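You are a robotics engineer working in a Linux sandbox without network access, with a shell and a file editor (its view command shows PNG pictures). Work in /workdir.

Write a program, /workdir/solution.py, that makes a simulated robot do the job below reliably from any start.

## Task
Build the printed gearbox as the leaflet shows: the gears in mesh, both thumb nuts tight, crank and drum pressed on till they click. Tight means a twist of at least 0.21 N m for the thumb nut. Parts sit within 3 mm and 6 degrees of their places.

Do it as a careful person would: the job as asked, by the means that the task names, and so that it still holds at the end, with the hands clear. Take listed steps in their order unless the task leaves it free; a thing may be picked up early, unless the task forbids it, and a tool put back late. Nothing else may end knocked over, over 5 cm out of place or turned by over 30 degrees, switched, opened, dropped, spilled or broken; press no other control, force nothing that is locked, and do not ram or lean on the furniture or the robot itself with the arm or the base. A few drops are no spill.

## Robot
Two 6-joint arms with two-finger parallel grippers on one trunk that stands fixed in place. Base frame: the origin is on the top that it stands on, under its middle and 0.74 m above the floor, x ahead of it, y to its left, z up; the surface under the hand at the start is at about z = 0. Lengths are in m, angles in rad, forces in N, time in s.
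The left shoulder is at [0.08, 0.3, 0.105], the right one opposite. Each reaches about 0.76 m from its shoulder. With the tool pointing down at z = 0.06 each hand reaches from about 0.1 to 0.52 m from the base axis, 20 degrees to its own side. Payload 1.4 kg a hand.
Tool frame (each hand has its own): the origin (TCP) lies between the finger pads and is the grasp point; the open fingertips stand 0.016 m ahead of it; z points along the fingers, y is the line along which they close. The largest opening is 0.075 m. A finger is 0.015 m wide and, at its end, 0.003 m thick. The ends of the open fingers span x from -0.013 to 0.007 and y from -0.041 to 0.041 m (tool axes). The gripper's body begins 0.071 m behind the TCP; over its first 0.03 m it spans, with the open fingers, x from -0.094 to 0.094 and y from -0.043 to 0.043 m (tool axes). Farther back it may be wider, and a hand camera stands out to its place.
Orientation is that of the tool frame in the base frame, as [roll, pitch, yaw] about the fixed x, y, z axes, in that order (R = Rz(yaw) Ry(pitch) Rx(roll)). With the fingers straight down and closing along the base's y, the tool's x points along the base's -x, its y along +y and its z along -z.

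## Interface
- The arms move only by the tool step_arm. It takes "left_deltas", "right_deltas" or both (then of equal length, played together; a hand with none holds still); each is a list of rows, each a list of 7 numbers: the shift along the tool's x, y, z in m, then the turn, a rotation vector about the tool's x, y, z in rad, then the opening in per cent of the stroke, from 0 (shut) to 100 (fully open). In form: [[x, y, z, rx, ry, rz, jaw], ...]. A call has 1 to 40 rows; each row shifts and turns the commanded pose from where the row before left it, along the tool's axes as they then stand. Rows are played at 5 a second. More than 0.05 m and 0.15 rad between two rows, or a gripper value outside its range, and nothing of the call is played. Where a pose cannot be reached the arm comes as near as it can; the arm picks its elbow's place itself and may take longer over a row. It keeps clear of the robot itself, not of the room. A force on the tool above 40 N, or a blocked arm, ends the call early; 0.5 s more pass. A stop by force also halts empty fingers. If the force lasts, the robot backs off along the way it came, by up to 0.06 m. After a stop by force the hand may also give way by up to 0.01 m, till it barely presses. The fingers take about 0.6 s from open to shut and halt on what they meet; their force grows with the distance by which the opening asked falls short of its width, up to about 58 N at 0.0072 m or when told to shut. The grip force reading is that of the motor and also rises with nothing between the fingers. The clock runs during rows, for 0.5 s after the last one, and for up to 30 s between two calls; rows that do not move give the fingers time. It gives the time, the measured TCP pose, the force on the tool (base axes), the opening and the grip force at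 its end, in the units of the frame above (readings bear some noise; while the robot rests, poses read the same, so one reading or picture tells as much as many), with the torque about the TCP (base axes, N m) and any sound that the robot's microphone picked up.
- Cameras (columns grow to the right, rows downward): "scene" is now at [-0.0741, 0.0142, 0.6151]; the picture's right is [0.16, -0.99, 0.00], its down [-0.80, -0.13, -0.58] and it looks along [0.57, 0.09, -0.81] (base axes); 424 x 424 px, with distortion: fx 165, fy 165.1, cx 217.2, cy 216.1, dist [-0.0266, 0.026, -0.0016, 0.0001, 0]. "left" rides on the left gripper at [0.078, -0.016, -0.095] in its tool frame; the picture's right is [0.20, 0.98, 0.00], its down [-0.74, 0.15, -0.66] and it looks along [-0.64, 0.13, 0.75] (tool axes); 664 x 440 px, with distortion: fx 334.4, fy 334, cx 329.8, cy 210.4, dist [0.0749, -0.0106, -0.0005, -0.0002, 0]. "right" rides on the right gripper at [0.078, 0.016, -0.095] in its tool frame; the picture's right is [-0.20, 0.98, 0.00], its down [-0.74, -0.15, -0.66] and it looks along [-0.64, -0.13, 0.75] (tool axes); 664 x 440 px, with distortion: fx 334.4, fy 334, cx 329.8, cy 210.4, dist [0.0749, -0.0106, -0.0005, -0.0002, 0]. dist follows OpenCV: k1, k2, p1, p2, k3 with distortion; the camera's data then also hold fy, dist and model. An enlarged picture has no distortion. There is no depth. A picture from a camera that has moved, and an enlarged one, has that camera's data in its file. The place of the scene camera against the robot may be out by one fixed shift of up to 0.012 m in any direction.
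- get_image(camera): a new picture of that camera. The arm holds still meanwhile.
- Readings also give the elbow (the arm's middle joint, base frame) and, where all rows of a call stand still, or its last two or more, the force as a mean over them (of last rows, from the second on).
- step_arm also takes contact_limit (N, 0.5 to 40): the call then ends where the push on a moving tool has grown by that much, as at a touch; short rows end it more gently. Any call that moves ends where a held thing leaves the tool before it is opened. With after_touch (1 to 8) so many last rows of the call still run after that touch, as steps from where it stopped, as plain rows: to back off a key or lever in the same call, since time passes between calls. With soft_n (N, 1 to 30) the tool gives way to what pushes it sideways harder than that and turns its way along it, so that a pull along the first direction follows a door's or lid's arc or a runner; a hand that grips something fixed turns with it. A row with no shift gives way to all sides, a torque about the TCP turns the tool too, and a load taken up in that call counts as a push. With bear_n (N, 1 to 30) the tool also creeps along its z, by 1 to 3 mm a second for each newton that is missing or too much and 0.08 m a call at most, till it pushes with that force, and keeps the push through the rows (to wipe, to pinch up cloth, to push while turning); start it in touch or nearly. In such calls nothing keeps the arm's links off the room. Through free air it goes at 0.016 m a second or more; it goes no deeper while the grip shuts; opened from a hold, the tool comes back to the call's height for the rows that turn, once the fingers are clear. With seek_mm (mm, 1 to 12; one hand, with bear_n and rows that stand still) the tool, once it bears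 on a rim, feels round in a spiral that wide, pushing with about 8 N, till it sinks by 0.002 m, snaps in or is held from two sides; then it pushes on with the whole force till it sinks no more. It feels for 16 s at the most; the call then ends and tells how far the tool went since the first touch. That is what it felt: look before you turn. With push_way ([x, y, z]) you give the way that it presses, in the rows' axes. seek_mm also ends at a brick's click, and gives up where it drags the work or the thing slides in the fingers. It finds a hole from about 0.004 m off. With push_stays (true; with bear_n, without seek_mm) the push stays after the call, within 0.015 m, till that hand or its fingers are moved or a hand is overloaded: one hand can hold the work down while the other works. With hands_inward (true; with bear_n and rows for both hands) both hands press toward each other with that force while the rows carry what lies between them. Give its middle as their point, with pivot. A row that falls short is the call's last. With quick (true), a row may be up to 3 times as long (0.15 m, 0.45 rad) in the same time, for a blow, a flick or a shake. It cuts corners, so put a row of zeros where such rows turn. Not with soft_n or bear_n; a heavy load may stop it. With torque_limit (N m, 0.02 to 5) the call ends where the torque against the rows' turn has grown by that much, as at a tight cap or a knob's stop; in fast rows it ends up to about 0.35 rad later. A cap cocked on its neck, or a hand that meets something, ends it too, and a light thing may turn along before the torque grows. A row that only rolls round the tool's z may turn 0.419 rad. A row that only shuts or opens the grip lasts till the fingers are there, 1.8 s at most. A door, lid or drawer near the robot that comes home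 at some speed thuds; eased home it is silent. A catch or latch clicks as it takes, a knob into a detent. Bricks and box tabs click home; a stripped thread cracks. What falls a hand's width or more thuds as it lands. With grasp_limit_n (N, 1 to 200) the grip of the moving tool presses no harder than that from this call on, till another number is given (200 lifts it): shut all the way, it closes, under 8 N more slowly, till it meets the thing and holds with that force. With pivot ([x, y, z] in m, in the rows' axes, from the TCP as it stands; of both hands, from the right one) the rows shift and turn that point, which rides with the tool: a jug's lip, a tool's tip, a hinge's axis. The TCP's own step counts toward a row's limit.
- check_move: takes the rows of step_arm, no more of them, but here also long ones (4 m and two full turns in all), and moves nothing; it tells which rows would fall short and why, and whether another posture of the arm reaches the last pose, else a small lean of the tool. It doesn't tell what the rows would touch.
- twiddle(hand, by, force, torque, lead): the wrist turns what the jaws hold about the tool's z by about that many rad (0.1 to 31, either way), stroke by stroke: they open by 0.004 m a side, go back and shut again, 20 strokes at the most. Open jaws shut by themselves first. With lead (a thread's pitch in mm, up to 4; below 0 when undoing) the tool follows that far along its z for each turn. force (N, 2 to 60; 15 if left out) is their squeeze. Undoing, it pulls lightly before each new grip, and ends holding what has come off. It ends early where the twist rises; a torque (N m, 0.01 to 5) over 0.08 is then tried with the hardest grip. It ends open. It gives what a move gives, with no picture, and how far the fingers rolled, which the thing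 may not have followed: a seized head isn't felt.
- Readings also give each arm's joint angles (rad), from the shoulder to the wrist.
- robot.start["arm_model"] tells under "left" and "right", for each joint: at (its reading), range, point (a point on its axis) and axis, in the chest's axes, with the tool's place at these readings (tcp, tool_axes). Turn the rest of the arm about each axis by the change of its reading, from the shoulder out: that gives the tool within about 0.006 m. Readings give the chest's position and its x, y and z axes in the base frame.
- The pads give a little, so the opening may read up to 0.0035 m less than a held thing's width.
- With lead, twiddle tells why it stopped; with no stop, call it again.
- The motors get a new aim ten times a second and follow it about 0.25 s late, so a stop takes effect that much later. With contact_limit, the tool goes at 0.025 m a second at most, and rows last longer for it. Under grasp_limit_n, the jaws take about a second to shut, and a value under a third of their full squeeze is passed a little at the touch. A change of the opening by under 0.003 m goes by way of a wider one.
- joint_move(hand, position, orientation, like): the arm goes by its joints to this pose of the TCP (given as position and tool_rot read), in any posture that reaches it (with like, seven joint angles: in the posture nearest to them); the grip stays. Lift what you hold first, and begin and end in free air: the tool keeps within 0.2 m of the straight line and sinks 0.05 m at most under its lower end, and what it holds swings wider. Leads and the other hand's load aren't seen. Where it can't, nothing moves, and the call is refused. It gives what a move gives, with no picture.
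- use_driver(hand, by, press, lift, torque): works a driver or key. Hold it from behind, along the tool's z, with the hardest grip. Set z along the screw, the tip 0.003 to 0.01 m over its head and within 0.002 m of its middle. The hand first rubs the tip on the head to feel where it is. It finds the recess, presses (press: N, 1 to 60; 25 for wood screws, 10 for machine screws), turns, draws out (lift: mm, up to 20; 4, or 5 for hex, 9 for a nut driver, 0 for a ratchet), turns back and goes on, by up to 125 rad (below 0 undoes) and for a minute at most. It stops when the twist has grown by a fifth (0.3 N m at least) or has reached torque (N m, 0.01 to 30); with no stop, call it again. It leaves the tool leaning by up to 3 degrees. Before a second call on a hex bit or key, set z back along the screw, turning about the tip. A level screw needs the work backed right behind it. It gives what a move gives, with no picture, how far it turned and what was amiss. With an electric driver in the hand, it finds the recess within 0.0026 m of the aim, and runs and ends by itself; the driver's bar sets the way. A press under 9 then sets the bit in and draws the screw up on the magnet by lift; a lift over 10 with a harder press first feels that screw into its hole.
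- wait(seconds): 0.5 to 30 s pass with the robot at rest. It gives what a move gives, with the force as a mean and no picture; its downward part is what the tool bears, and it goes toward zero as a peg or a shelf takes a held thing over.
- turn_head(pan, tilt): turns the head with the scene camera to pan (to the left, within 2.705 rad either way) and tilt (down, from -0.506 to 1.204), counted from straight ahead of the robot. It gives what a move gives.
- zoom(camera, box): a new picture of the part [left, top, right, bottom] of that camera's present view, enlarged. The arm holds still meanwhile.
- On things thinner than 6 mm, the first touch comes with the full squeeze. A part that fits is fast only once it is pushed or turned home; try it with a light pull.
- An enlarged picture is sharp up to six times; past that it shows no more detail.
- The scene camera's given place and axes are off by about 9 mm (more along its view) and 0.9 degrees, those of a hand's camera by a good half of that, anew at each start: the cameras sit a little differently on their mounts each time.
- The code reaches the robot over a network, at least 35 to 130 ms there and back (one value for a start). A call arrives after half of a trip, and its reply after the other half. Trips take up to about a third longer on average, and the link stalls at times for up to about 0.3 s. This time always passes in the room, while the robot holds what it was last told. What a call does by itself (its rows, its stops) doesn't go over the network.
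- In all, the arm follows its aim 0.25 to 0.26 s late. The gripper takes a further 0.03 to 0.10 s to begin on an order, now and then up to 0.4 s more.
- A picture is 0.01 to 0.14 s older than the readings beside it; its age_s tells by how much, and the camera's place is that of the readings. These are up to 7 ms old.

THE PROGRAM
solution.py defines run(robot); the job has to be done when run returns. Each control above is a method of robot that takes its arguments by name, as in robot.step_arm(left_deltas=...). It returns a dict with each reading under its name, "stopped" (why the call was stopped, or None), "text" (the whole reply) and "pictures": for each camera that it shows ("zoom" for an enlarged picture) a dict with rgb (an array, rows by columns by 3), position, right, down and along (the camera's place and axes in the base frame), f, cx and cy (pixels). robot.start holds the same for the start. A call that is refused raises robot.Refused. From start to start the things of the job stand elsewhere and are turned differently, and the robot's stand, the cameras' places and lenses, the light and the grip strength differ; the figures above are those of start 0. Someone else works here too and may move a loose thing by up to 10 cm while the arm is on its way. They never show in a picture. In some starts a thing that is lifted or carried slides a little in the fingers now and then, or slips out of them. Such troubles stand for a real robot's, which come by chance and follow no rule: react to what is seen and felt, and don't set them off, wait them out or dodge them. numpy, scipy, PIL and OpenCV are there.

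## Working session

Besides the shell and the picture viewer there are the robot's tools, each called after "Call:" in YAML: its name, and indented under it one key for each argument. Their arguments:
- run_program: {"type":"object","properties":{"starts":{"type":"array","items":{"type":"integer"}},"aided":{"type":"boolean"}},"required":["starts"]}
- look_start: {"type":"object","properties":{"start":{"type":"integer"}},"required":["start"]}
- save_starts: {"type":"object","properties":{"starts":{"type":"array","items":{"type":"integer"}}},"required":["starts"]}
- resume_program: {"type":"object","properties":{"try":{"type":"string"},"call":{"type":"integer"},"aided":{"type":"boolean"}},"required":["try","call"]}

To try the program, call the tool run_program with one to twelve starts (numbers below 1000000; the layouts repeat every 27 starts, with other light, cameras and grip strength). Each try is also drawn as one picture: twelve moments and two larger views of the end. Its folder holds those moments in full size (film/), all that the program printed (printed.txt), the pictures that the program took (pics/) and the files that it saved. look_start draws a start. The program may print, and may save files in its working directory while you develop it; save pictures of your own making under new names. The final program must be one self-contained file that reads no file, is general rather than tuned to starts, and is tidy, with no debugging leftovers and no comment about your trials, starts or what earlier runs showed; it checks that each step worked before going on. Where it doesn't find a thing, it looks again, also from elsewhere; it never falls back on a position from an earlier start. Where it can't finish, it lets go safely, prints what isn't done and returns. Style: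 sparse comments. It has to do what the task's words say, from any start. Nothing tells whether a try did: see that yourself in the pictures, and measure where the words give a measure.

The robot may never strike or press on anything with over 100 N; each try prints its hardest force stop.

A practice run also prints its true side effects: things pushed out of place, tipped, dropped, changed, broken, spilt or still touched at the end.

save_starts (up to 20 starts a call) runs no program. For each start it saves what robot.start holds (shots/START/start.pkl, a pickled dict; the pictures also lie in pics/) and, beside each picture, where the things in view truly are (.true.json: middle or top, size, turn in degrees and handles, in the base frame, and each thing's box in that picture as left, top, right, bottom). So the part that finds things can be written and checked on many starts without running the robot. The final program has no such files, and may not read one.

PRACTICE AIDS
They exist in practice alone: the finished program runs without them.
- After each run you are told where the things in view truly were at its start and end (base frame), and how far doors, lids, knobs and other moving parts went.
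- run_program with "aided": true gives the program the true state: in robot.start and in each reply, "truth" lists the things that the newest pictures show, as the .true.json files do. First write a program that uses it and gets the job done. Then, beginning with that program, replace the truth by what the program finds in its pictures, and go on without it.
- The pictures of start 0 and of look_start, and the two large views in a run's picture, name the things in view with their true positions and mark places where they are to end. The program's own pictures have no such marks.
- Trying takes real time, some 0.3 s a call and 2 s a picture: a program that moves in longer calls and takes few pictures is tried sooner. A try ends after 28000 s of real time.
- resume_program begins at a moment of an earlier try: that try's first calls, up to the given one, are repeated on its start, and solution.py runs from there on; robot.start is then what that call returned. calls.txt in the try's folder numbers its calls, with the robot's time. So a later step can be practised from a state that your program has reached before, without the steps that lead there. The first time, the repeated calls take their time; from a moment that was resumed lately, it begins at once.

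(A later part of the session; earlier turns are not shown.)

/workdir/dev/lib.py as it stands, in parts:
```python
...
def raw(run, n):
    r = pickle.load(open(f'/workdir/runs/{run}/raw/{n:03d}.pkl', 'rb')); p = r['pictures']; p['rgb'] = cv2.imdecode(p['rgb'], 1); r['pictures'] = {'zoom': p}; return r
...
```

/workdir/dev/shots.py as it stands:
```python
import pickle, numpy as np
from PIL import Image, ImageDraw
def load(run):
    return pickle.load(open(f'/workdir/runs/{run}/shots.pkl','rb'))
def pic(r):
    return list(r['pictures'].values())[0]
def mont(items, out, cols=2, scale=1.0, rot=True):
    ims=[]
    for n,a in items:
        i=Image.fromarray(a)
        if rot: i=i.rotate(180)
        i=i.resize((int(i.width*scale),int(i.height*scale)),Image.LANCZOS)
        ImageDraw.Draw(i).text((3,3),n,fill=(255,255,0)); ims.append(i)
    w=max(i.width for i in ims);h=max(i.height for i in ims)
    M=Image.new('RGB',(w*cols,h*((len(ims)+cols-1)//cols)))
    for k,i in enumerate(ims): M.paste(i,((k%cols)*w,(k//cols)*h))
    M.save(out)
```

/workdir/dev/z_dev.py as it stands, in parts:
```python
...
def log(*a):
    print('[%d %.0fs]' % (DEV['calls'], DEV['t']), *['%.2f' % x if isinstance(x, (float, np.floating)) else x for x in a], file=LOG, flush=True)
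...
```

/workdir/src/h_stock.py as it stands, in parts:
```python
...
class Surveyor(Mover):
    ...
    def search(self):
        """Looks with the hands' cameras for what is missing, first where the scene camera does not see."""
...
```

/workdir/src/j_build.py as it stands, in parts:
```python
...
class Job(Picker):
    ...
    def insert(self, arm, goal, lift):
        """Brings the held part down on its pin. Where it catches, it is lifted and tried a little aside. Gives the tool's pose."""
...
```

```bash
cd /workdir; cat > dev/st_snap.py <<'E'
import glob,re,sys
for f in sorted(sum([glob.glob(f'/workdir/runs/{r}_*/log.txt') for r in sys.argv[1:]],[])):
    cur=None; out={}
    for l in open(f):
        m=re.search(r'STEP (\w+ ?\w*) ',l)
        if m: cur='crank' if 'crank' in l else 'drum' if 'drum' in l else None
        if not cur: continue
        if ' over ' in l: out[cur]=[]
        m=re.search(r'lower (\S+) height (\S+) .*F \[ *(\S+) +(\S+) +(\S+) *\]',l)
        if m and cur in out: out[cur].append('%s:%.1f/%.0f'%(m[1].rstrip('0'),float(m[2]),float(m[5])))
        if 'heard' in l and cur in out: out[cur].append('*'+l.split('heard:')[1].strip())
    print(f.split('/')[-2], ' | '.join(k+' '+' '.join(v) for k,v in out.items()))
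E
python3 dev/st_snap.py 038 040 041; tail -15 runs/041_start105/calls.txt | cut -c1-250
```

```text
038_start81 crank 3.5:3.2/1 *snap -2.5:1.1/11 | drum 3.5:3.4/0 *snap -2.5:0.7/10
038_start82 crank 3.5:3.2/2 *snap -2.5:1.9/13 | drum 3.5:4.6/-0 *snap -2.5:2.5/6
038_start83 crank 3.5:3.1/0 *snap -2.5:0.5/11 | drum 3.5:3.7/0 *snap -2.5:-0.2/4
038_start84 crank 3.5:3.5/1 *snap -2.5:1.4/12 | drum 3.5:2.6/0 *snap -2.5:0.9/5
038_start86 crank 3.5:4.5/1 *snap -2.5:0.7/5 | drum 3.5:3.4/2 *snap -2.5:-0.0/7
038_start90 crank 3.5:3.3/1 *snap -2.5:0.1/12 | drum 3.5:4.7/1 *snap -2.5:0.0/3
038_start93 crank 3.5:2.0/0 *snap -2.5:0.7/10 | drum 3.5:3.6/1 *snap -2.5:1.3/11
038_start94 crank 3.5:4.4/1 *snap -2.5:0.8/12 | drum 3.5:3.4/0 *snap -2.5:0.5/15
038_start95 crank 3.5:3.4/2 *snap -2.5:1.3/12 | drum 3.5:2.5/0 *snap -2.5:-0.2/7
038_start97 crank 3.5:3.6/-0 *snap -2.5:1.9/9 | drum 3.5:3.3/1 *snap -2.5:0.8/8
040_start44 crank 3.5:4.2/2 *snap -2.5:0.2/4 | drum 3.5:3.3/1 *snap -2.5:-0.6/8
040_start45 crank 3.5:3.1/2 *snap -2.5:2.4/15 | drum 3.5:2.5/1 *snap -2.5:-0.2/11
040_start46 crank 3.5:3.2/2 *snap -2.5:0.8/13 | drum 3.5:3.3/1 *snap -2.5:0.0/9
040_start47 crank 3.5:4.1/1 *snap -2.5:0.9/13 | drum 3.5:3.8/1 *snap -2.5:-0.3/8
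040_start48 crank 3.5:5.0/2 *snap -2.5:0.1/9 | drum 3.5:3.6/2 *snap -2.5:-0.4/9
040_start49 crank 3.5:4.1/1 *snap -2.5:2.0/12 | drum 3.5:5.5/1 *snap -2.5:-0.1/4
040_start50 crank 3.5:4.2/1 *snap -2.5:0.1/9 | drum *snap 3.5:1.2/3 -2.5:-0.4/7
040_start51 crank 3.5:3.0/1 *snap -2.5:0.5/10 | drum 3.5:4.3/1 *snap -2.5:1.3/11
040_start52 crank 3.5:1.2/1 *snap -2.5:0.7/9 | drum 3.5:3.1/-1 *snap -2.5:-0.5/8
040_start53 crank 3.5:4.1/1 *snap -2.5:0.3/12 | drum 3.5:4.5/-1 *snap -2.5:0.0/6
041_start100 crank 3.5:4.4/1 *snap -2.5:-0.1/12 | drum 3.5:2.8/-0 *snap -2.5:0.4/12
041_start101 crank 3.5:2.9/1 *snap -2.5:1.6/11 | drum 3.5:2.9/2 *snap -2.5:-0.5/8
041_start102 crank 3.5:3.2/1 *snap -2.5:1.0/15 | drum 3.5:2.9/1 *snap -2.5:0.1/8
041_start103 crank 3.5:3.9/2 *snap -2.5:1.5/13 | drum 3.5:3.7/1 *snap -2.5:-0.4/5
041_start104 crank 3.5:3.2/1 *snap -2.5:0.8/11 | drum 3.5:3.1/1 *snap -2.5:0.7/4
041_start105 crank 3.5:3.2/1 *snap -2.5:-0.1/10 | drum 3.5:3.2/1 -2.5:0.1/11 -5.:0.4/12 -8.:0.7/16
041_start106 crank 3.5:2.0/0 *snap -2.5:1.4/7 | drum 3.5:4.8/0 *snap -2.5:-0.0/4
041_start107 crank 3.5:3.3/1 *snap -2.5:0.2/12 | drum 3.5:4.1/2 *snap -2.5:0.3/10
041_start108 crank 3.5:1.9/-0 *snap -2.5:0.9/10 | drum 3.5:3.1/1 *snap -2.5:-0.2/10
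041_start109 crank 3.5:2.8/2 *snap -2.5:1.6/14 | drum 3.5:4.1/2 *snap -2.5:0.4/5
041_start110 crank 3.5:2.5/3 *snap -2.5:2.0/12 | drum 3.5:2.6/-0 *snap -2.5:0.1/6
041_start111 crank 3.5:2.5/1 *snap -2.5:1.1/8 | drum 3.5:2.9/0 *snap -2.5:0.4/11
922 1614.7 s step_arm
923 1615.9 s step_arm
924 1617.4 s step_arm
925 1618.6 s step_arm
926 1619.8 s step_arm
927 1621.2 s step_arm
928 1622.3 s step_arm
929 1623.7 s step_arm
930 1623.8 s zoom
931 1624.3 s zoom
932 1624.8 s check_move
933 1625.8 s step_arm
934 1626.1 s check_move
935 1630.8 s step_arm
936 1630.9 s zoom
```

```bash
cd /workdir; sed -n 60,312p src/d_arm.py
```

```text
    @property
    def slip(self):
        return untwist(self.calibration.x[self.states[:6]])

    def zoom(self, point, span):
        """The whole picture, or span mm around a point."""
        lens, size = self.lens, np.array(self.lens['rgb'].shape[1::-1])
        corner, extent = np.zeros(2), size
        if point is not None:
            X = apply(inv(self.camera), point)
            ray = X[:2] / max(X[2], 20)
            extent = size * np.clip(2 * span * lens['f'] / max(X[2], 20) / size[1], 1 / 6, 1)
            middle = ray * (1 + lens['dist'][0] * min(ray @ ray, 1)) * lens['f'] + (lens['cx'], lens['cy'])
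            corner = np.clip(middle - extent / 2, 0, size - extent)
        return self.robot.zoom(camera=self.name, box=[float(v) for v in (*corner, *(corner + extent))])

    def twists(self):
        """How the camera moves in the room with each state of the calibration."""
        G = np.zeros((6, len(self.calibration.x)))
        G[:, self.states[:6]] = adjoint(self.camera)
        return G

    def effects(self, T, is_base):
        """How something at T seems to move, along its own axes, with each state of the calibration."""
        H = -adjoint(inv(T)) @ self.twists()
        if is_base:
            H[2, -3], H[3:5, -2:] = 1, T[:2, :2].T
        return H

    def doubt(self, T, is_base=False):
        H = self.effects(T, is_base)
        return np.sqrt(np.diag(H @ self.calibration.cover @ H.T)) / np.repeat([DEG, 1], 3)

    def learn(self, view, fit, place=None):
        """Takes in the sight of the base, or of something upright on the table near a place; gives its pose after that."""
        is_base = place is None
        expected = self.calibration.base if is_base else flat(*place[:2], 0, yaw_of(fit.T))
        H = self.effects(expected, is_base)
        play = H[:, self.states[6:12]] * .13 * DEG
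        doubt = np.array([.1 * DEG] * 3 + [.4] * 3 if is_base else [.1 * DEG, .1 * DEG, 1e3, 5, 5, .4])
        noise = fit.cover * (1 if is_base else 4) + play @ play.T + np.diag(doubt ** 2)
        self.calibration.update(H, twist(inv(expected) @ fit.T), noise)
        seen = inv(view.camera) @ fit.T
        view.camera = self.camera
        return view.camera @ seen


class Head(Camera):
    def __init__(self, robot, calibration):
        super().__init__(robot, 'scene', calibration, np.arange(30, 36))
        self.mount = camera_of(self.lens)

    @property
    def camera(self):
        return self.mount @ self.slip

    def look(self, point=None, span=0.):
        view = View(self.zoom(point, span)['pictures']['zoom'], self.table)
        self.mount, view.camera = view.camera, view.camera @ self.slip
        return view


class Arm(Camera):
    """One arm and its camera. Its poses and joint angles are the true ones, as far as they are known."""
    PLAY = np.array([.14, 0, 0, 0, .14, 0]) * DEG
    LAG = np.array([.08, .25, .2, .4, .5, .55]) * DEG + PLAY

    def __init__(self, robot, hand, calibration):
        super().__init__(robot, hand, calibration, np.arange(15) + (0 if hand == 'left' else 15))
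        self.chain = Chain(robot.start['arm_model'][hand], np.array(robot.start['chest position']) * 1e3)
        self.angles, self.slack, self.bias, self.lag = np.zeros((4, 6))
        self.held, self.width, self.adrift, self.clicked = None, 0., False, False
        self.read(robot.start)
        self.command, self.opening = self.reading, 75.
        self.mount = inv(self.reading) @ camera_of(self.lens)
        self.limbs = self.cover_limbs()

    def cover_limbs(self):
        """Balls (x, y, z, radius) around the upper arm, the forearm and the wrist in the square posture."""
        _, shoulder, elbow, pitch, hinge, roll = self.chain.points
        axis = np.array([roll[0], roll[1], hinge[2]])
        housing = [(elbow + (x, -y, z), elbow + (x, y, z), 2, r) for x, y, z, r in ((0, 30, 0, 48), (0, 32, 68, 50), (45, 18, 64, 44))]
        runs = [[(shoulder + 60 * UP, elbow, 6, 44)], [*housing, (elbow + 50 * UP, pitch, 7, 42)],
                [(pitch - 40 * UP, axis, 2, 38), (axis, axis + (76, 0, 0), 4, 40)]]
        return [np.vstack([np.c_[np.linspace(a, b, n), np.full(n, r)] for a, b, n, r in link]) for link in runs]

    def balls(self, q, gap=None):
        """Centres and radii of balls around the arm: as it is, with its load, or else empty and open by gap."""
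        M, hand = self.chain.links(q), hand_balls(min(gap or self.gap, 75), self.mount)
        if self.held and gap is None:
            corners = SHAPES[self.held.kind].outermost
            hand = np.vstack([hand, np.c_[apply(self.held.T, corners), np.ones(len(corners))]])
        parts = [(M[5] @ self.chain.tcp, hand), *zip(M[1:4], self.limbs)]
        return np.concatenate([apply(T, b[:, :3]) for T, b in parts], -2), np.concatenate([b[:, 3] for _, b in parts])

    def links(self):
        """Centres and radii of the balls around the upper arm and the forearm."""
        return [values[-sum(map(len, self.limbs)):-len(self.limbs[-1])] for values in self.balls(self.q)]

    def read(self, reply):
        get = lambda name: np.array(reply[f'{self.name}_{name}'])
        self.note(pose(get('position') * 1e3, Rotation.from_euler('xyz', get('tool_rot')).as_matrix()), get('joint angles')[Chain.USED])
        self.gap, self.torque = get('finger_gap') * 1e3, get('torque')
        self.force = get('wrist_force')  #DEV
        self.clicked |= bool(re.search('heard: .*(snap|click)', reply['text']))
        return reply

    def note(self, reading, angles):
        self.reading, finer = reading, self.chain.solve(reading)
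        self.turn_motors(finer if np.abs(finer - angles).max() < .05 else angles)

    def turn_motors(self, angles):
        self.slack, self.angles = np.clip(self.slack + self.angles - angles, -self.PLAY, self.PLAY), angles

    def error(self, q):
        x = self.calibration.x[self.states[6:]]
        error = x[:6] + 0 * q
        error[..., 1:4] += x[6:9] * self.chain.levers(q)
        return error

    @property
    def q(self):
        return self.angles + self.error(self.angles) + self.slack

    @property
    def T(self):
        return self.chain.forward(self.q)

    @property
    def eye(self):
        """The camera in the tool's frame."""
        return self.mount @ self.slip

    @property
    def camera(self):
        return self.T @ self.eye

    def margin(self, q):
        return self.chain.margin(q - self.error(q))

    def rows(self, poses):
        """The rows for these poses, rounded as the robot takes them, and where they end."""
        rows, end = [], self.command
        for T in poses:
            turn, shift = np.round(twist(inv(end) @ T).reshape(2, 3) / [[1], [1e3]], 4)
            rows.append([*map(float, shift), *map(float, turn), float(min(self.opening / .75, 100))])
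            end = end @ pose(shift * 1e3, rot(turn))
        return rows, end

    def play(self, poses, **options):
        rows, self.command = self.rows(poses)
        reply = self.read(self.robot.step_arm(**{self.name + '_deltas': rows}, **options))
        stop = reply['stopped'] or 'out of reach' * ('out of reach' in reply['text'])
        if stop:
            self.command, self.adrift = self.reading, True
        if self.held and (self.gap < self.width - 4 or 'left the tool' in stop):
            drop = Dropped(self.held.kind, self.T[:3, 3] * (1, 1, 0))
            self.grip(self.width + 8)
            raise drop
        if stop:
            raise Stopped(stop)

    def follow(self, path, speed=35., spin=.11, free=True, **options):
        """Runs through the joint angles of path, gently at both ends, making up for the joints' friction."""
        path = np.vstack([self.q, path])
        path = np.vstack([np.linspace(a, b, 8, endpoint=False) for a, b in zip(path, path[1:])] + [path[-1]])
        T = self.chain.forward(path)
        turn = np.linalg.norm(rotvec(T[:-1, :3, :3].swapaxes(1, 2) @ T[1:, :3, :3]), axis=1)
        run = np.r_[0, np.cumsum(np.maximum(np.linalg.norm(np.diff(T[:, :3, 3], axis=0), axis=1) / speed, turn / spin) + 1e-9)]
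        count = int(run[-1] + 2) if run[-1] < 2 else int(run[-1] + 3.3)
        pace = np.minimum(.33 * np.minimum(np.arange(count) + 1, count - np.arange(count)), 1)
        goals = np.stack([np.interp(np.cumsum(pace) / pace.sum() * run[-1], run, q) for q in path.T], 1)
        motors, aims = goals - self.error(goals - self.error(goals)), []
        for step, motor in zip(np.diff(goals, axis=0, prepend=path[:1]), motors):
            self.lag = np.clip(self.lag + 8 * step, -self.LAG, self.LAG)
            aims.append(np.clip(motor + self.lag + self.bias, self.chain.limits[:, 0] + .004, self.chain.limits[:, 1] - .004))
        poses = self.bridged(list(self.chain.forward(np.array(aims + aims[-1:] * (speed < 20)))))
        for motor in motors[:-2]:
            self.turn_motors(motor)
        for k in range(0, len(poses), 40):
            self.play(poses[k:k + 40], **options)
        DEV.setdefault('moves', []).append((self.name, path[0], path[-1], self.q, aims[-1] - self.angles, self.lag, self.bias, free, speed, self.gap))  #DEV
        if free:
            self.bias = np.clip(self.bias + .5 * (path[-1] - self.q), -3 * DEG, 3 * DEG)

    def bridged(self, poses):
        """Fills in rows wherever one would be too long."""
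        filled = []
        for A, B in zip([self.command, *poses], poses):
            step = twist(inv(A) @ B)
            filled += list(between(A, B, int(max(np.linalg.norm(step[:3]) / .148, np.linalg.norm(step[3:]) / 49)) + 2)[1:])
        return filled

    def line(self, *poses, **options):
        """Straight moves through the poses."""
        way = [between(A, B, int(np.linalg.norm(twist(inv(A) @ B) * np.repeat([200, 1], 3)) / 12) + 2)[1:] for A, B in zip([self.T, *poses], poses)]
        path = self.chain.solve(np.concatenate(way))
        if self.margin(path).min() < -.02:
            raise Trouble('the arm does not reach there')
        self.follow(path, **options)

    def settle(self, T, point=(0, 0, 0), tolerance=.8, tries=4):
        """Nudges the tool till one of its points is over where it would be at T."""
        for _ in range(tries):
            miss = apply(T, point) - apply(self.T, point)
            if np.hypot(*miss[:2]) < tolerance and abs(miss[2]) < 2.5:
                break
            self.line(T, speed=15)

    def regain(self):
        """Tells the arm its pose outright after the robot has shifted the commanded one by itself."""
        if self.adrift:
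            position, turn = self.command[:3, 3] / 1e3, Rotation.from_matrix(self.command[:3, :3]).as_euler('xyz')
            with suppress(self.robot.Refused):
                self.read(self.robot.joint_move(hand=self.name, position=position.tolist(), orientation=turn.tolist(),
                                                like=np.insert(self.angles, 2, 0.).tolist()))
                self.adrift = False

    def grip(self, opening):
        self.opening, self.held = opening, None
        with suppress(Stopped):
            self.play([self.command])
        self.width = self.gap

    def look(self, point=None, span=0.):
        view = View(self.zoom(point, span)['pictures']['zoom'], self.table)
        self.note(view.camera @ inv(self.mount), self.angles)
        view.camera = self.camera
        doubt = np.sqrt(np.diag(self.calibration.cover)[self.states[3:5]].max())
        view.hide(fingers(self.gap) + [PALM], self.T, view.f / 115 * (.3 + doubt))
        return view

    def twists(self):
        points, axes = self.chain.lines(self.q)
        joints = np.c_[axes, np.cross(points, axes)].T
        G = super().twists()
        G[:, self.states[6:]] = np.c_[joints, joints[:, 1:4] * self.chain.levers(self.angles)]
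        return G

    def find_fingers(self, view):
        """Fixes the camera's mount by the outline of the open fingers."""
        bare = view.fork(0)
        bare.hide([PALM], self.T, 25)
        shape = Shape([(v, 'black', False) for v in fingers(self.gap)])
        fit = max((Fit(bare, shape, self.T, (.5, .5, .5, 4, 4, 4), reach) for reach in (24, 12)), key=lambda f: f.count)
        if fit.share < .5:
            return False
        H = np.zeros((6, len(self.calibration.x)))
        H[:, self.states[:6]] = -adjoint(self.eye)
        self.calibration.update(H, twist(inv(self.T) @ fit.T), fit.cover + np.diag([.5 * DEG] * 3 + [.7, .4, 1.2]) ** 2)
        view.camera = self.camera
        return True
```

```bash
cd /workdir; ls runs/041_start105 runs/041_start105/film; grep -h "winding drum" runs/03[3467]_*/log.txt | grep -o "tilt [0-9]*$" | sort | uniq -c; grep -l "winding drum slipped" runs/0[34]*/log.txt; grep -n "winding drum" src/c_parts.py; python3 dev/st_snap.py 034 037
```

```text
runs/041_start105:
calls.txt
film
film.png
keep
log.txt
pics
printed.txt
raw
snap
solution.py

runs/041_start105/film:
00_0s.png
01_46s.png
02_140s.png
03_196s.png
04_273s.png
05_378s.png
06_585s.png
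07_806s.png
08_1000s.png
09_1177s.png
10_1450s.png
11_1631s.png
    140 tilt 0
     10 tilt 1
      4 tilt 165
     27 tilt 17
      1 tilt 178
      3 tilt 179
     31 tilt 180
runs/036_start10/log.txt
runs/036_start2/log.txt
runs/036_start3/log.txt
runs/036_start6/log.txt
runs/036_start9/log.txt
runs/037_start57/log.txt
runs/038_start97/log.txt
runs/041_start105/log.txt
55:    'winding drum': solid('green', [rod(20, 0, 3, .5, .5), rod(20, 15, 18, .5, .5), rod(14, 1, 17)], [circle(5.2, 18)]),
034_start29 crank 3.5:3.4/1 *snap -2.5:2.5/13 | drum 3.5:5.6/2 *snap -2.5:-0.4/4
034_start30 
034_start32 crank 3.5:3.5/1 *snap -2.5:2.1/14 | drum 3.5:4.4/1 *snap -2.5:0.5/6
034_start34 crank 3.5:3.3/1 *snap -2.5:2.0/12 | drum 3.5:3.8/-0 *snap -2.5:-0.6/7
034_start36 
034_start38 crank 3.5:3.7/1 *snap -2.5:0.1/10 | drum 3.5:1.7/2 *snap -2.5:1.2/5
034_start39 crank *snap 3.5:1.5/1 -2.5:0.8/12 | drum 3.5:3.7/2 *snap -2.5:1.8/17
034_start41 crank 3.5:3.3/2 *snap -2.5:1.4/10 | drum 3.5:2.4/-1 *snap -2.5:-1.1/5
034_start42 crank 3.5:3.4/2 *snap -2.5:1.4/12 | drum 3.5:2.5/1 *snap -2.5:1.0/16
034_start43 
037_start54 
037_start57 crank 3.5:3.3/1 *snap -2.5:0.9/8 | drum 3.5:2.7/0 *snap -2.5:0.6/11
037_start59 crank 3.5:2.3/1 *snap -2.5:0.2/14 | drum 3.5:4.8/2 *snap -2.5:0.0/8
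037_start61 crank 3.5:2.4/2 *snap -2.5:1.1/16 | drum 3.5:3.4/1 *snap -2.5:0.1/5
037_start63 
037_start66 
037_start68 crank 3.5:3.6/4 -2.5:3.7/16 *snap -5.:3.1/20 | drum 3.5:3.1/1 *snap -2.5:-0.6/6
037_start70 
```

```bash
cd /workdir; for r in 037_start57 038_start97; do echo $r; grep "winding drum" runs/$r/log.txt | sed 's/array//g' | grep -e "tilt 1[0-9][0-9]" -e slipped -e seated | cut -c1-200 | tail -5; done; for r in 036_start10 036_start2 036_start3 036_start6 036_start9; do echo $r $(grep "winding drum" runs/$r/log.txt | grep -o "tilt [0-9]*$" | uniq | tr '\n' ' '); done; ls runs/041_start105/snap | tail -12; ls runs/041_start105/raw | tail -3; cat dev/rw.py; cat dev/sn.py
```

```text
037_start57
[936 1616s] TROUBLE Dropped('the winding drum slipped out of the fingers') 
[981 1664s]   seated winding drum share 1.00 n 200 off [-0.1  0.  -0.5  0.2 -0.2  0.6] yawsd 1.17 truth [295. 103.  67.] err [-0.5  1.3  0.8] yaw 110.0 tilt 0
038_start97
[828 1275s] TROUBLE Dropped('the winding drum slipped out of the fingers') 
[874 1326s]   seated winding drum share 0.98 n 205 off [-0.1 -0.1  0.3 -0.1 -0.2  0.6] yawsd 1.20 truth [337. 172.  67.] err [ 4.8 -4.7 -0.3] yaw -133.0 tilt 0
036_start10 tilt 0 tilt 1 tilt 0
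036_start2
036_start3 tilt 0 tilt 180 tilt 178 tilt 180 tilt 179
036_start6 tilt 0 tilt 1
036_start9 tilt 0 tilt 165 tilt 180
876_winding_drum.jpg
878_winding_drum.jpg
902_wide_winding_drum.jpg
906_wide_winding_drum.jpg
907_any0_winding_drum.jpg
907_any1_winding_drum.jpg
910_winding_drum.jpg
912_winding_drum.jpg
920_held.jpg
921_base.jpg
930_base.jpg
931_seated.jpg
930.pkl
931.pkl
936.pkl
"""rw.py run cols scale n... -> pics/a.png of raw pictures"""
import sys; sys.path.insert(0,'/workdir/dev')
from lib import *
run=sys.argv[1]; ims=[(n,raw(run,int(n))['pictures']['zoom']['rgb']) for n in sys.argv[4:]]
mont(ims,'/workdir/pics/a.png',int(sys.argv[2]),float(sys.argv[3]))
"""sn.py run cols scale pattern..."""
import sys,glob,cv2
sys.path.insert(0,'/workdir/dev')
from shots import mont
run=glob.glob('/workdir/runs/'+sys.argv[1])[0]; fs=[f for p in sys.argv[4:] for f in sorted(glob.glob(f'{run}/snap/{p}.jpg'))]
mont([(f.split('/')[-1][:-4],cv2.imread(f)[...,::-1].copy()) for f in fs],'/workdir/pics/a.png',int(sys.argv[2]),float(sys.argv[3])); print(len(fs))
```

```bash
cd /workdir; python3 dev/rw.py 041_start105 3 0.8 860 867 878 912 920 931
```

```text
(no output)
```

View /workdir/pics/a.png

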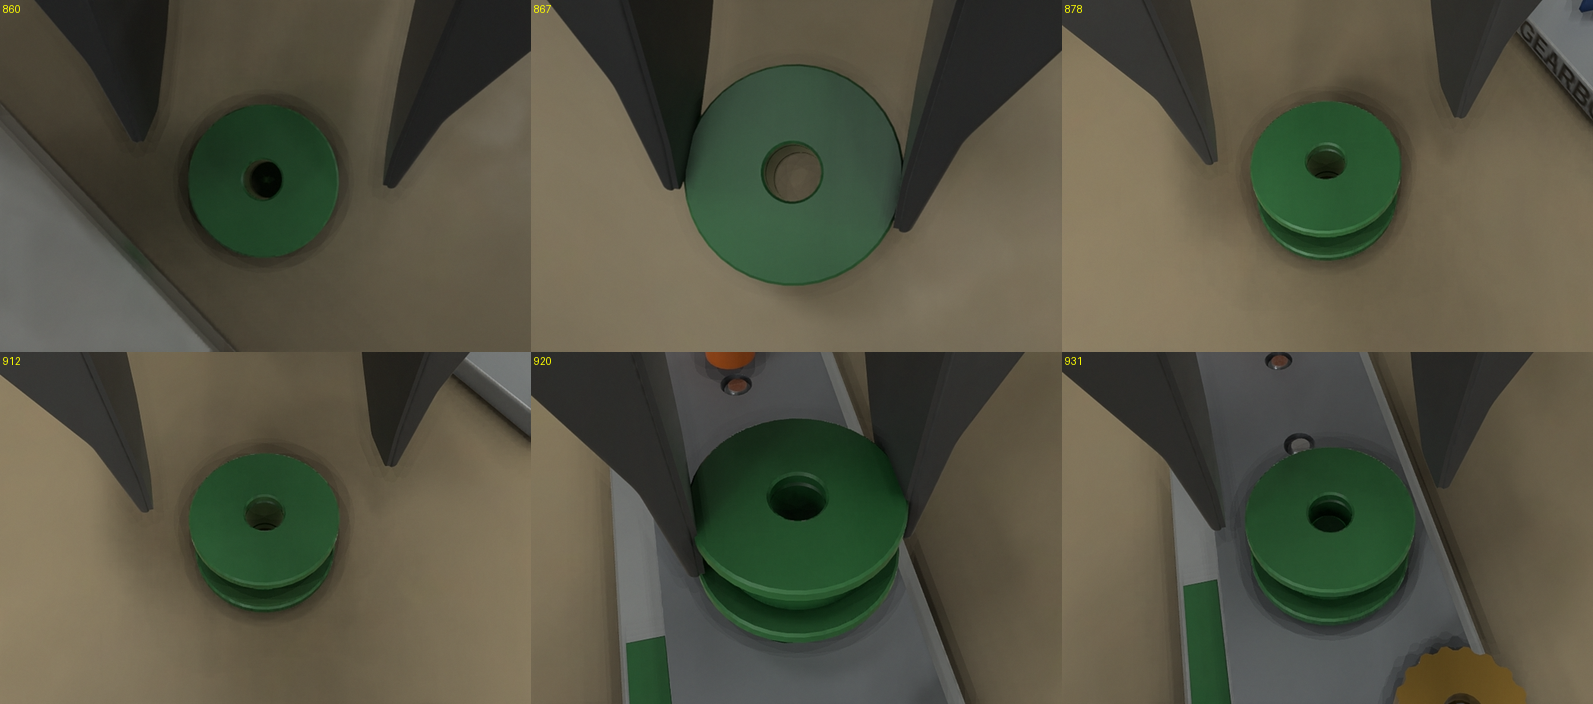

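View /workdir/runs/041_start105/film.png

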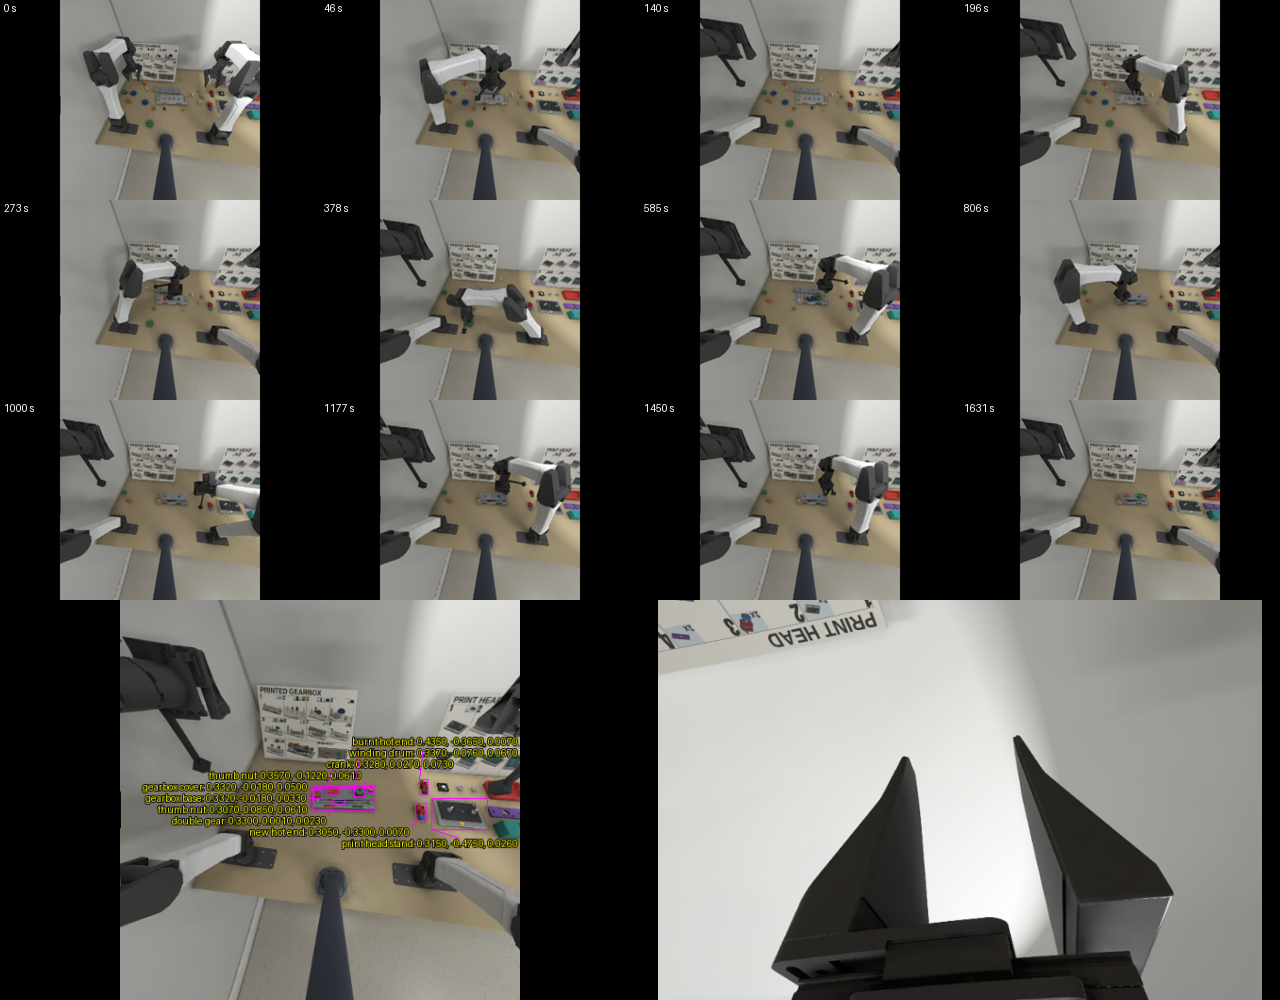

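```bash
cd /workdir; cat > dev/t45.py <<'E'
import sys; sys.path.insert(0,'/workdir/dev')
from lib import *
import glob,os
for run in ('036_start3','036_start9'):
    fs=sorted(glob.glob(f'/workdir/runs/{run}/raw/*.pkl'),key=lambda f:int(os.path.basename(f)[:-4]))
    for f in fs[::-1]:
        t=[t for t in raw(run,int(os.path.basename(f)[:-4])).get('truth',[]) if 'drum' in t['name']]
        if t: print(run,f[-8:],t); break
E
python3 dev/t45.py; cat dev/x19.py; cat dev/z_dev.py
```

```text
036_start3 /213.pkl [{'name': 'winding drum', 'centre': [0.401, 0.354, 0.044], 'size': [0.04, 0.04, 0.018], 'yaw': 46.0, 'tilt': 179, 'foot_top_z': [0.034, 0.053]}]
036_start9 1871.pkl [{'name': 'winding drum', 'centre': [0.366, 0.321, 0.009], 'size': [0.04, 0.04, 0.018], 'yaw': 109.0, 'tilt': 180, 'foot_top_z': [0.0, 0.018]}]
RNG = np.random.default_rng()
class Job(Job):
    drop = None
    def travel(self, arm, goal, then=()):
        if not (arm.held and arm.held.kind == self.drop): return super().travel(arm, goal, then)
        kind = arm.held.kind
        def play(poses, **options):
            del arm.play
            n = max(min(int(RNG.integers(6, 13)), len(poses) - 2), 1)
            rows, arm.command = arm.rows(poses[:n + 2])
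            for r in rows[n:]: r[6] = min(100., (arm.gap + 8) / .75)
            arm.read(self.robot.step_arm(**{arm.name + '_deltas': rows}))
            self.drop = None
            log('DROPPED', kind, 'at', pz(arm.T))
            arm.play([arm.command]); arm.play([arm.command])
            raise Stopped('not dropped')
        arm.play = play
        try: return super().travel(arm, goal, then)
        finally: arm.__dict__.pop('play', None)
    chosen = None
    def mount(self, step):
        DEV['collect'] = True
        if self.chosen is None:
            self.chosen = {int(RNG.integers(7, 11)), *map(int, RNG.choice([0, 1, 2, 3, 4, 5, 6, 11, 12, 13, 14, 15], 2, replace=False))}
            log('CHOSEN', [STEPS[i].kind for i in sorted(self.chosen)])
        if STEPS.index(step) in self.chosen:
            self.chosen.remove(STEPS.index(step)); self.drop = step.kind
        done = super().mount(step)
        if done: log('RECOVERED / mounted', step.kind)
        return done
import time, pickle, os, sys, traceback
np.set_printoptions(precision=1, suppress=True, linewidth=220)
LOG = open('log.txt', 'w')
DEV = dict(t=0., calls=0, pics=0, truth=[], start=time.time())
def log(*a):
    print('[%d %.0fs]' % (DEV['calls'], DEV['t']), *['%.2f' % x if isinstance(x, (float, np.floating)) else x for x in a], file=LOG, flush=True)
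def wrap(a, period=2 * np.pi):
    return (a + period / 2) % period - period / 2
def keep(name, obj):
    os.makedirs('keep', exist_ok=True)
    pickle.dump(obj, open('keep/%03d_%s.pkl' % (DEV['calls'], name), 'wb'))
def pz(T):
    return '(%.1f %.1f %.1f yaw %.1f lean %.1f)' % (*T[:3, 3], yaw_of(T) / DEG, lean_of(T) / DEG)
def show(view, fits, scale=1, crop=None, gamma=.7):
    im = cv2.resize((255*(view.rgb/255.)**gamma).astype(np.uint8), None, fx=scale, fy=scale, interpolation=cv2.INTER_CUBIC)
    b = cv2.resize(view.blind, im.shape[1::-1]) > 0; im[b] = im[b] * .7 + np.array([50, 0, 0])
    for f in fits:
        if not hasattr(f, 'X'): continue
        P = view.project(apply(f.M, f.X)) if hasattr(f, 'M') else view.pixel(apply(f.T, f.X))
        for p, m, w, c in zip(P, f.miss, f.weight, f.colour):
            col = (255, 0, 0) if abs(m) > 1.2 or w < .2 else (0, 255, 255) if c >= 0 else (255, 255, 0)
            x, y = np.round((p + .5) * scale - .5).astype(int); im[max(y,0):max(y + 2, 0), max(x,0):max(x + 2, 0)] = col
    return im
def snap(name, view, *fits):
    os.makedirs('snap', exist_ok=True)
    cv2.imwrite('snap/%03d_%s.jpg' % (DEV['calls'], name.replace(' ', '_')), show(view, [f for f in fits if f is not None])[..., ::-1], [1, 90])
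class Spy:
    def __init__(s, robot):
        s.robot, s.start, s.Refused = robot, robot.start, robot.Refused
        DEV['truth'] = robot.start.get('truth', [])
    def __getattr__(s, name):
        def call(**kw):
            r = getattr(s.robot, name)(**kw)
            DEV['calls'] += 1; DEV['t'] = r.get('t', DEV['t']); DEV['reply'] = r
            if r.get('truth'): DEV['truth'] = r['truth']
            if r.get('pictures'):
                os.makedirs('raw', exist_ok=True)
                p = dict(list(r['pictures'].values())[0]); p['rgb'] = cv2.imencode('.png', p['rgb'])[1]
                pickle.dump({**r, 'pictures': p}, open('raw/%03d.pkl' % DEV['calls'], 'wb'))
            extra = [l for l in r['text'].split('\n') if l and not l.startswith(('stopped in', 't:', 'left_', 'right_', 'chest', 'head', 'left joints allow', 'right joints allow', 'stops so far'))]
            if name not in ('zoom', 'check_move') and (extra or r.get('stopped')):
                log('   <', name, {k: v for k, v in kw.items() if 'deltas' not in k}, r.get('stopped'), ' / '.join(extra)[:600])
            return r
        return call
def truth(kind, near=None):
    name = {'base': 'gearbox base', 'cover': 'gearbox cover'}.get(kind, kind)
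    c = [t for t in DEV['truth'] if t['name'] == name]
    if not c: return 'no truth'
    t = min(c, key=lambda t: 0 if near is None else np.linalg.norm(np.array(t['centre']) * 1e3 - near))
    d = np.array(t['centre']) * 1e3
    return 'truth %s%s yaw %s tilt %s' % (d, '' if near is None else ' err %s' % (near - d), t.get('yaw'), t.get('tilt'))

class JobPickler(pickle.Pickler):
    def persistent_id(s, o):
        if isinstance(o, Spy): return 'spy'
        if isinstance(o, type) and globals().get(o.__name__) is o and o.__module__ == __name__: return o.__name__
def keep_job(job, name='job'):
    os.makedirs('keep', exist_ok=True)
    for c in [job.head, *job.arms]:
        c.lens = {k: (np.broadcast_to(np.uint8(0), v.shape) if k == 'rgb' else v) for k, v in c.lens.items()}
    JobPickler(open('keep/%03d_%s.pkl' % (DEV['calls'], name), 'wb')).dump(job)
def load_job(spy, run, call, name='job'):
    import glob
    class U(pickle.Unpickler):
        def persistent_load(s, k): return spy if k == 'spy' else globals()[k]
    DEV['calls'] = call
    return U(open(glob.glob('/workdir/runs/%s/keep/%03d_%s.pkl' % (run, call, name))[0], 'rb')).load()
```

```bash
cd /workdir; cat > dev/t46.py <<'E'
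import sys; sys.path.insert(0,'/workdir/dev')
from lib import *
import glob,os,re
ims=[]
def crop(run,n,name):
    p=raw(run,n)['pictures']['zoom']; rgb=p['rgb']; r=rgb.astype(int)
    m=((r[...,1]>1.3*r[...,0])&(r[...,1]>1.1*r[...,2])).astype(np.uint8)
    k,lab,st,c=cv2.connectedComponentsWithStats(m); i=1+st[1:,4].argmax(); x,y,w,h=st[i,:4]
    cx,cy=x+w//2,y+int(w*.42); s=int(w*.25)
    im=cv2.resize(rgb[max(cy-s,0):cy+s,cx-s:cx+s],(300,300),interpolation=cv2.INTER_CUBIC)
    ims.append((name,(255*(im/255.)**.5).astype(np.uint8)))
for n in (867,878,912,920,931): crop('041_start105',n,'105 %d'%n)
for run in ('036_start3','036_start9'):
    L=[l for l in open(f'/workdir/runs/{run}/log.txt') if re.search(r'(sight|held) winding drum',l)]
    for t in ('tilt [01]$','tilt 1[78].$'):
        S=[l for l in L if re.search(t,l.strip())]
        for l in S[-3:] if '7' in t else S[-2:]:
            n=int(l[1:].split()[0]); crop(run,n,'%s %d %s'%(run[-6:],n,l.split()[-1]))
mont(ims,'/workdir/pics/a.png',5,1.)
E
python3 dev/t46.py
```

```text
(no output)
```

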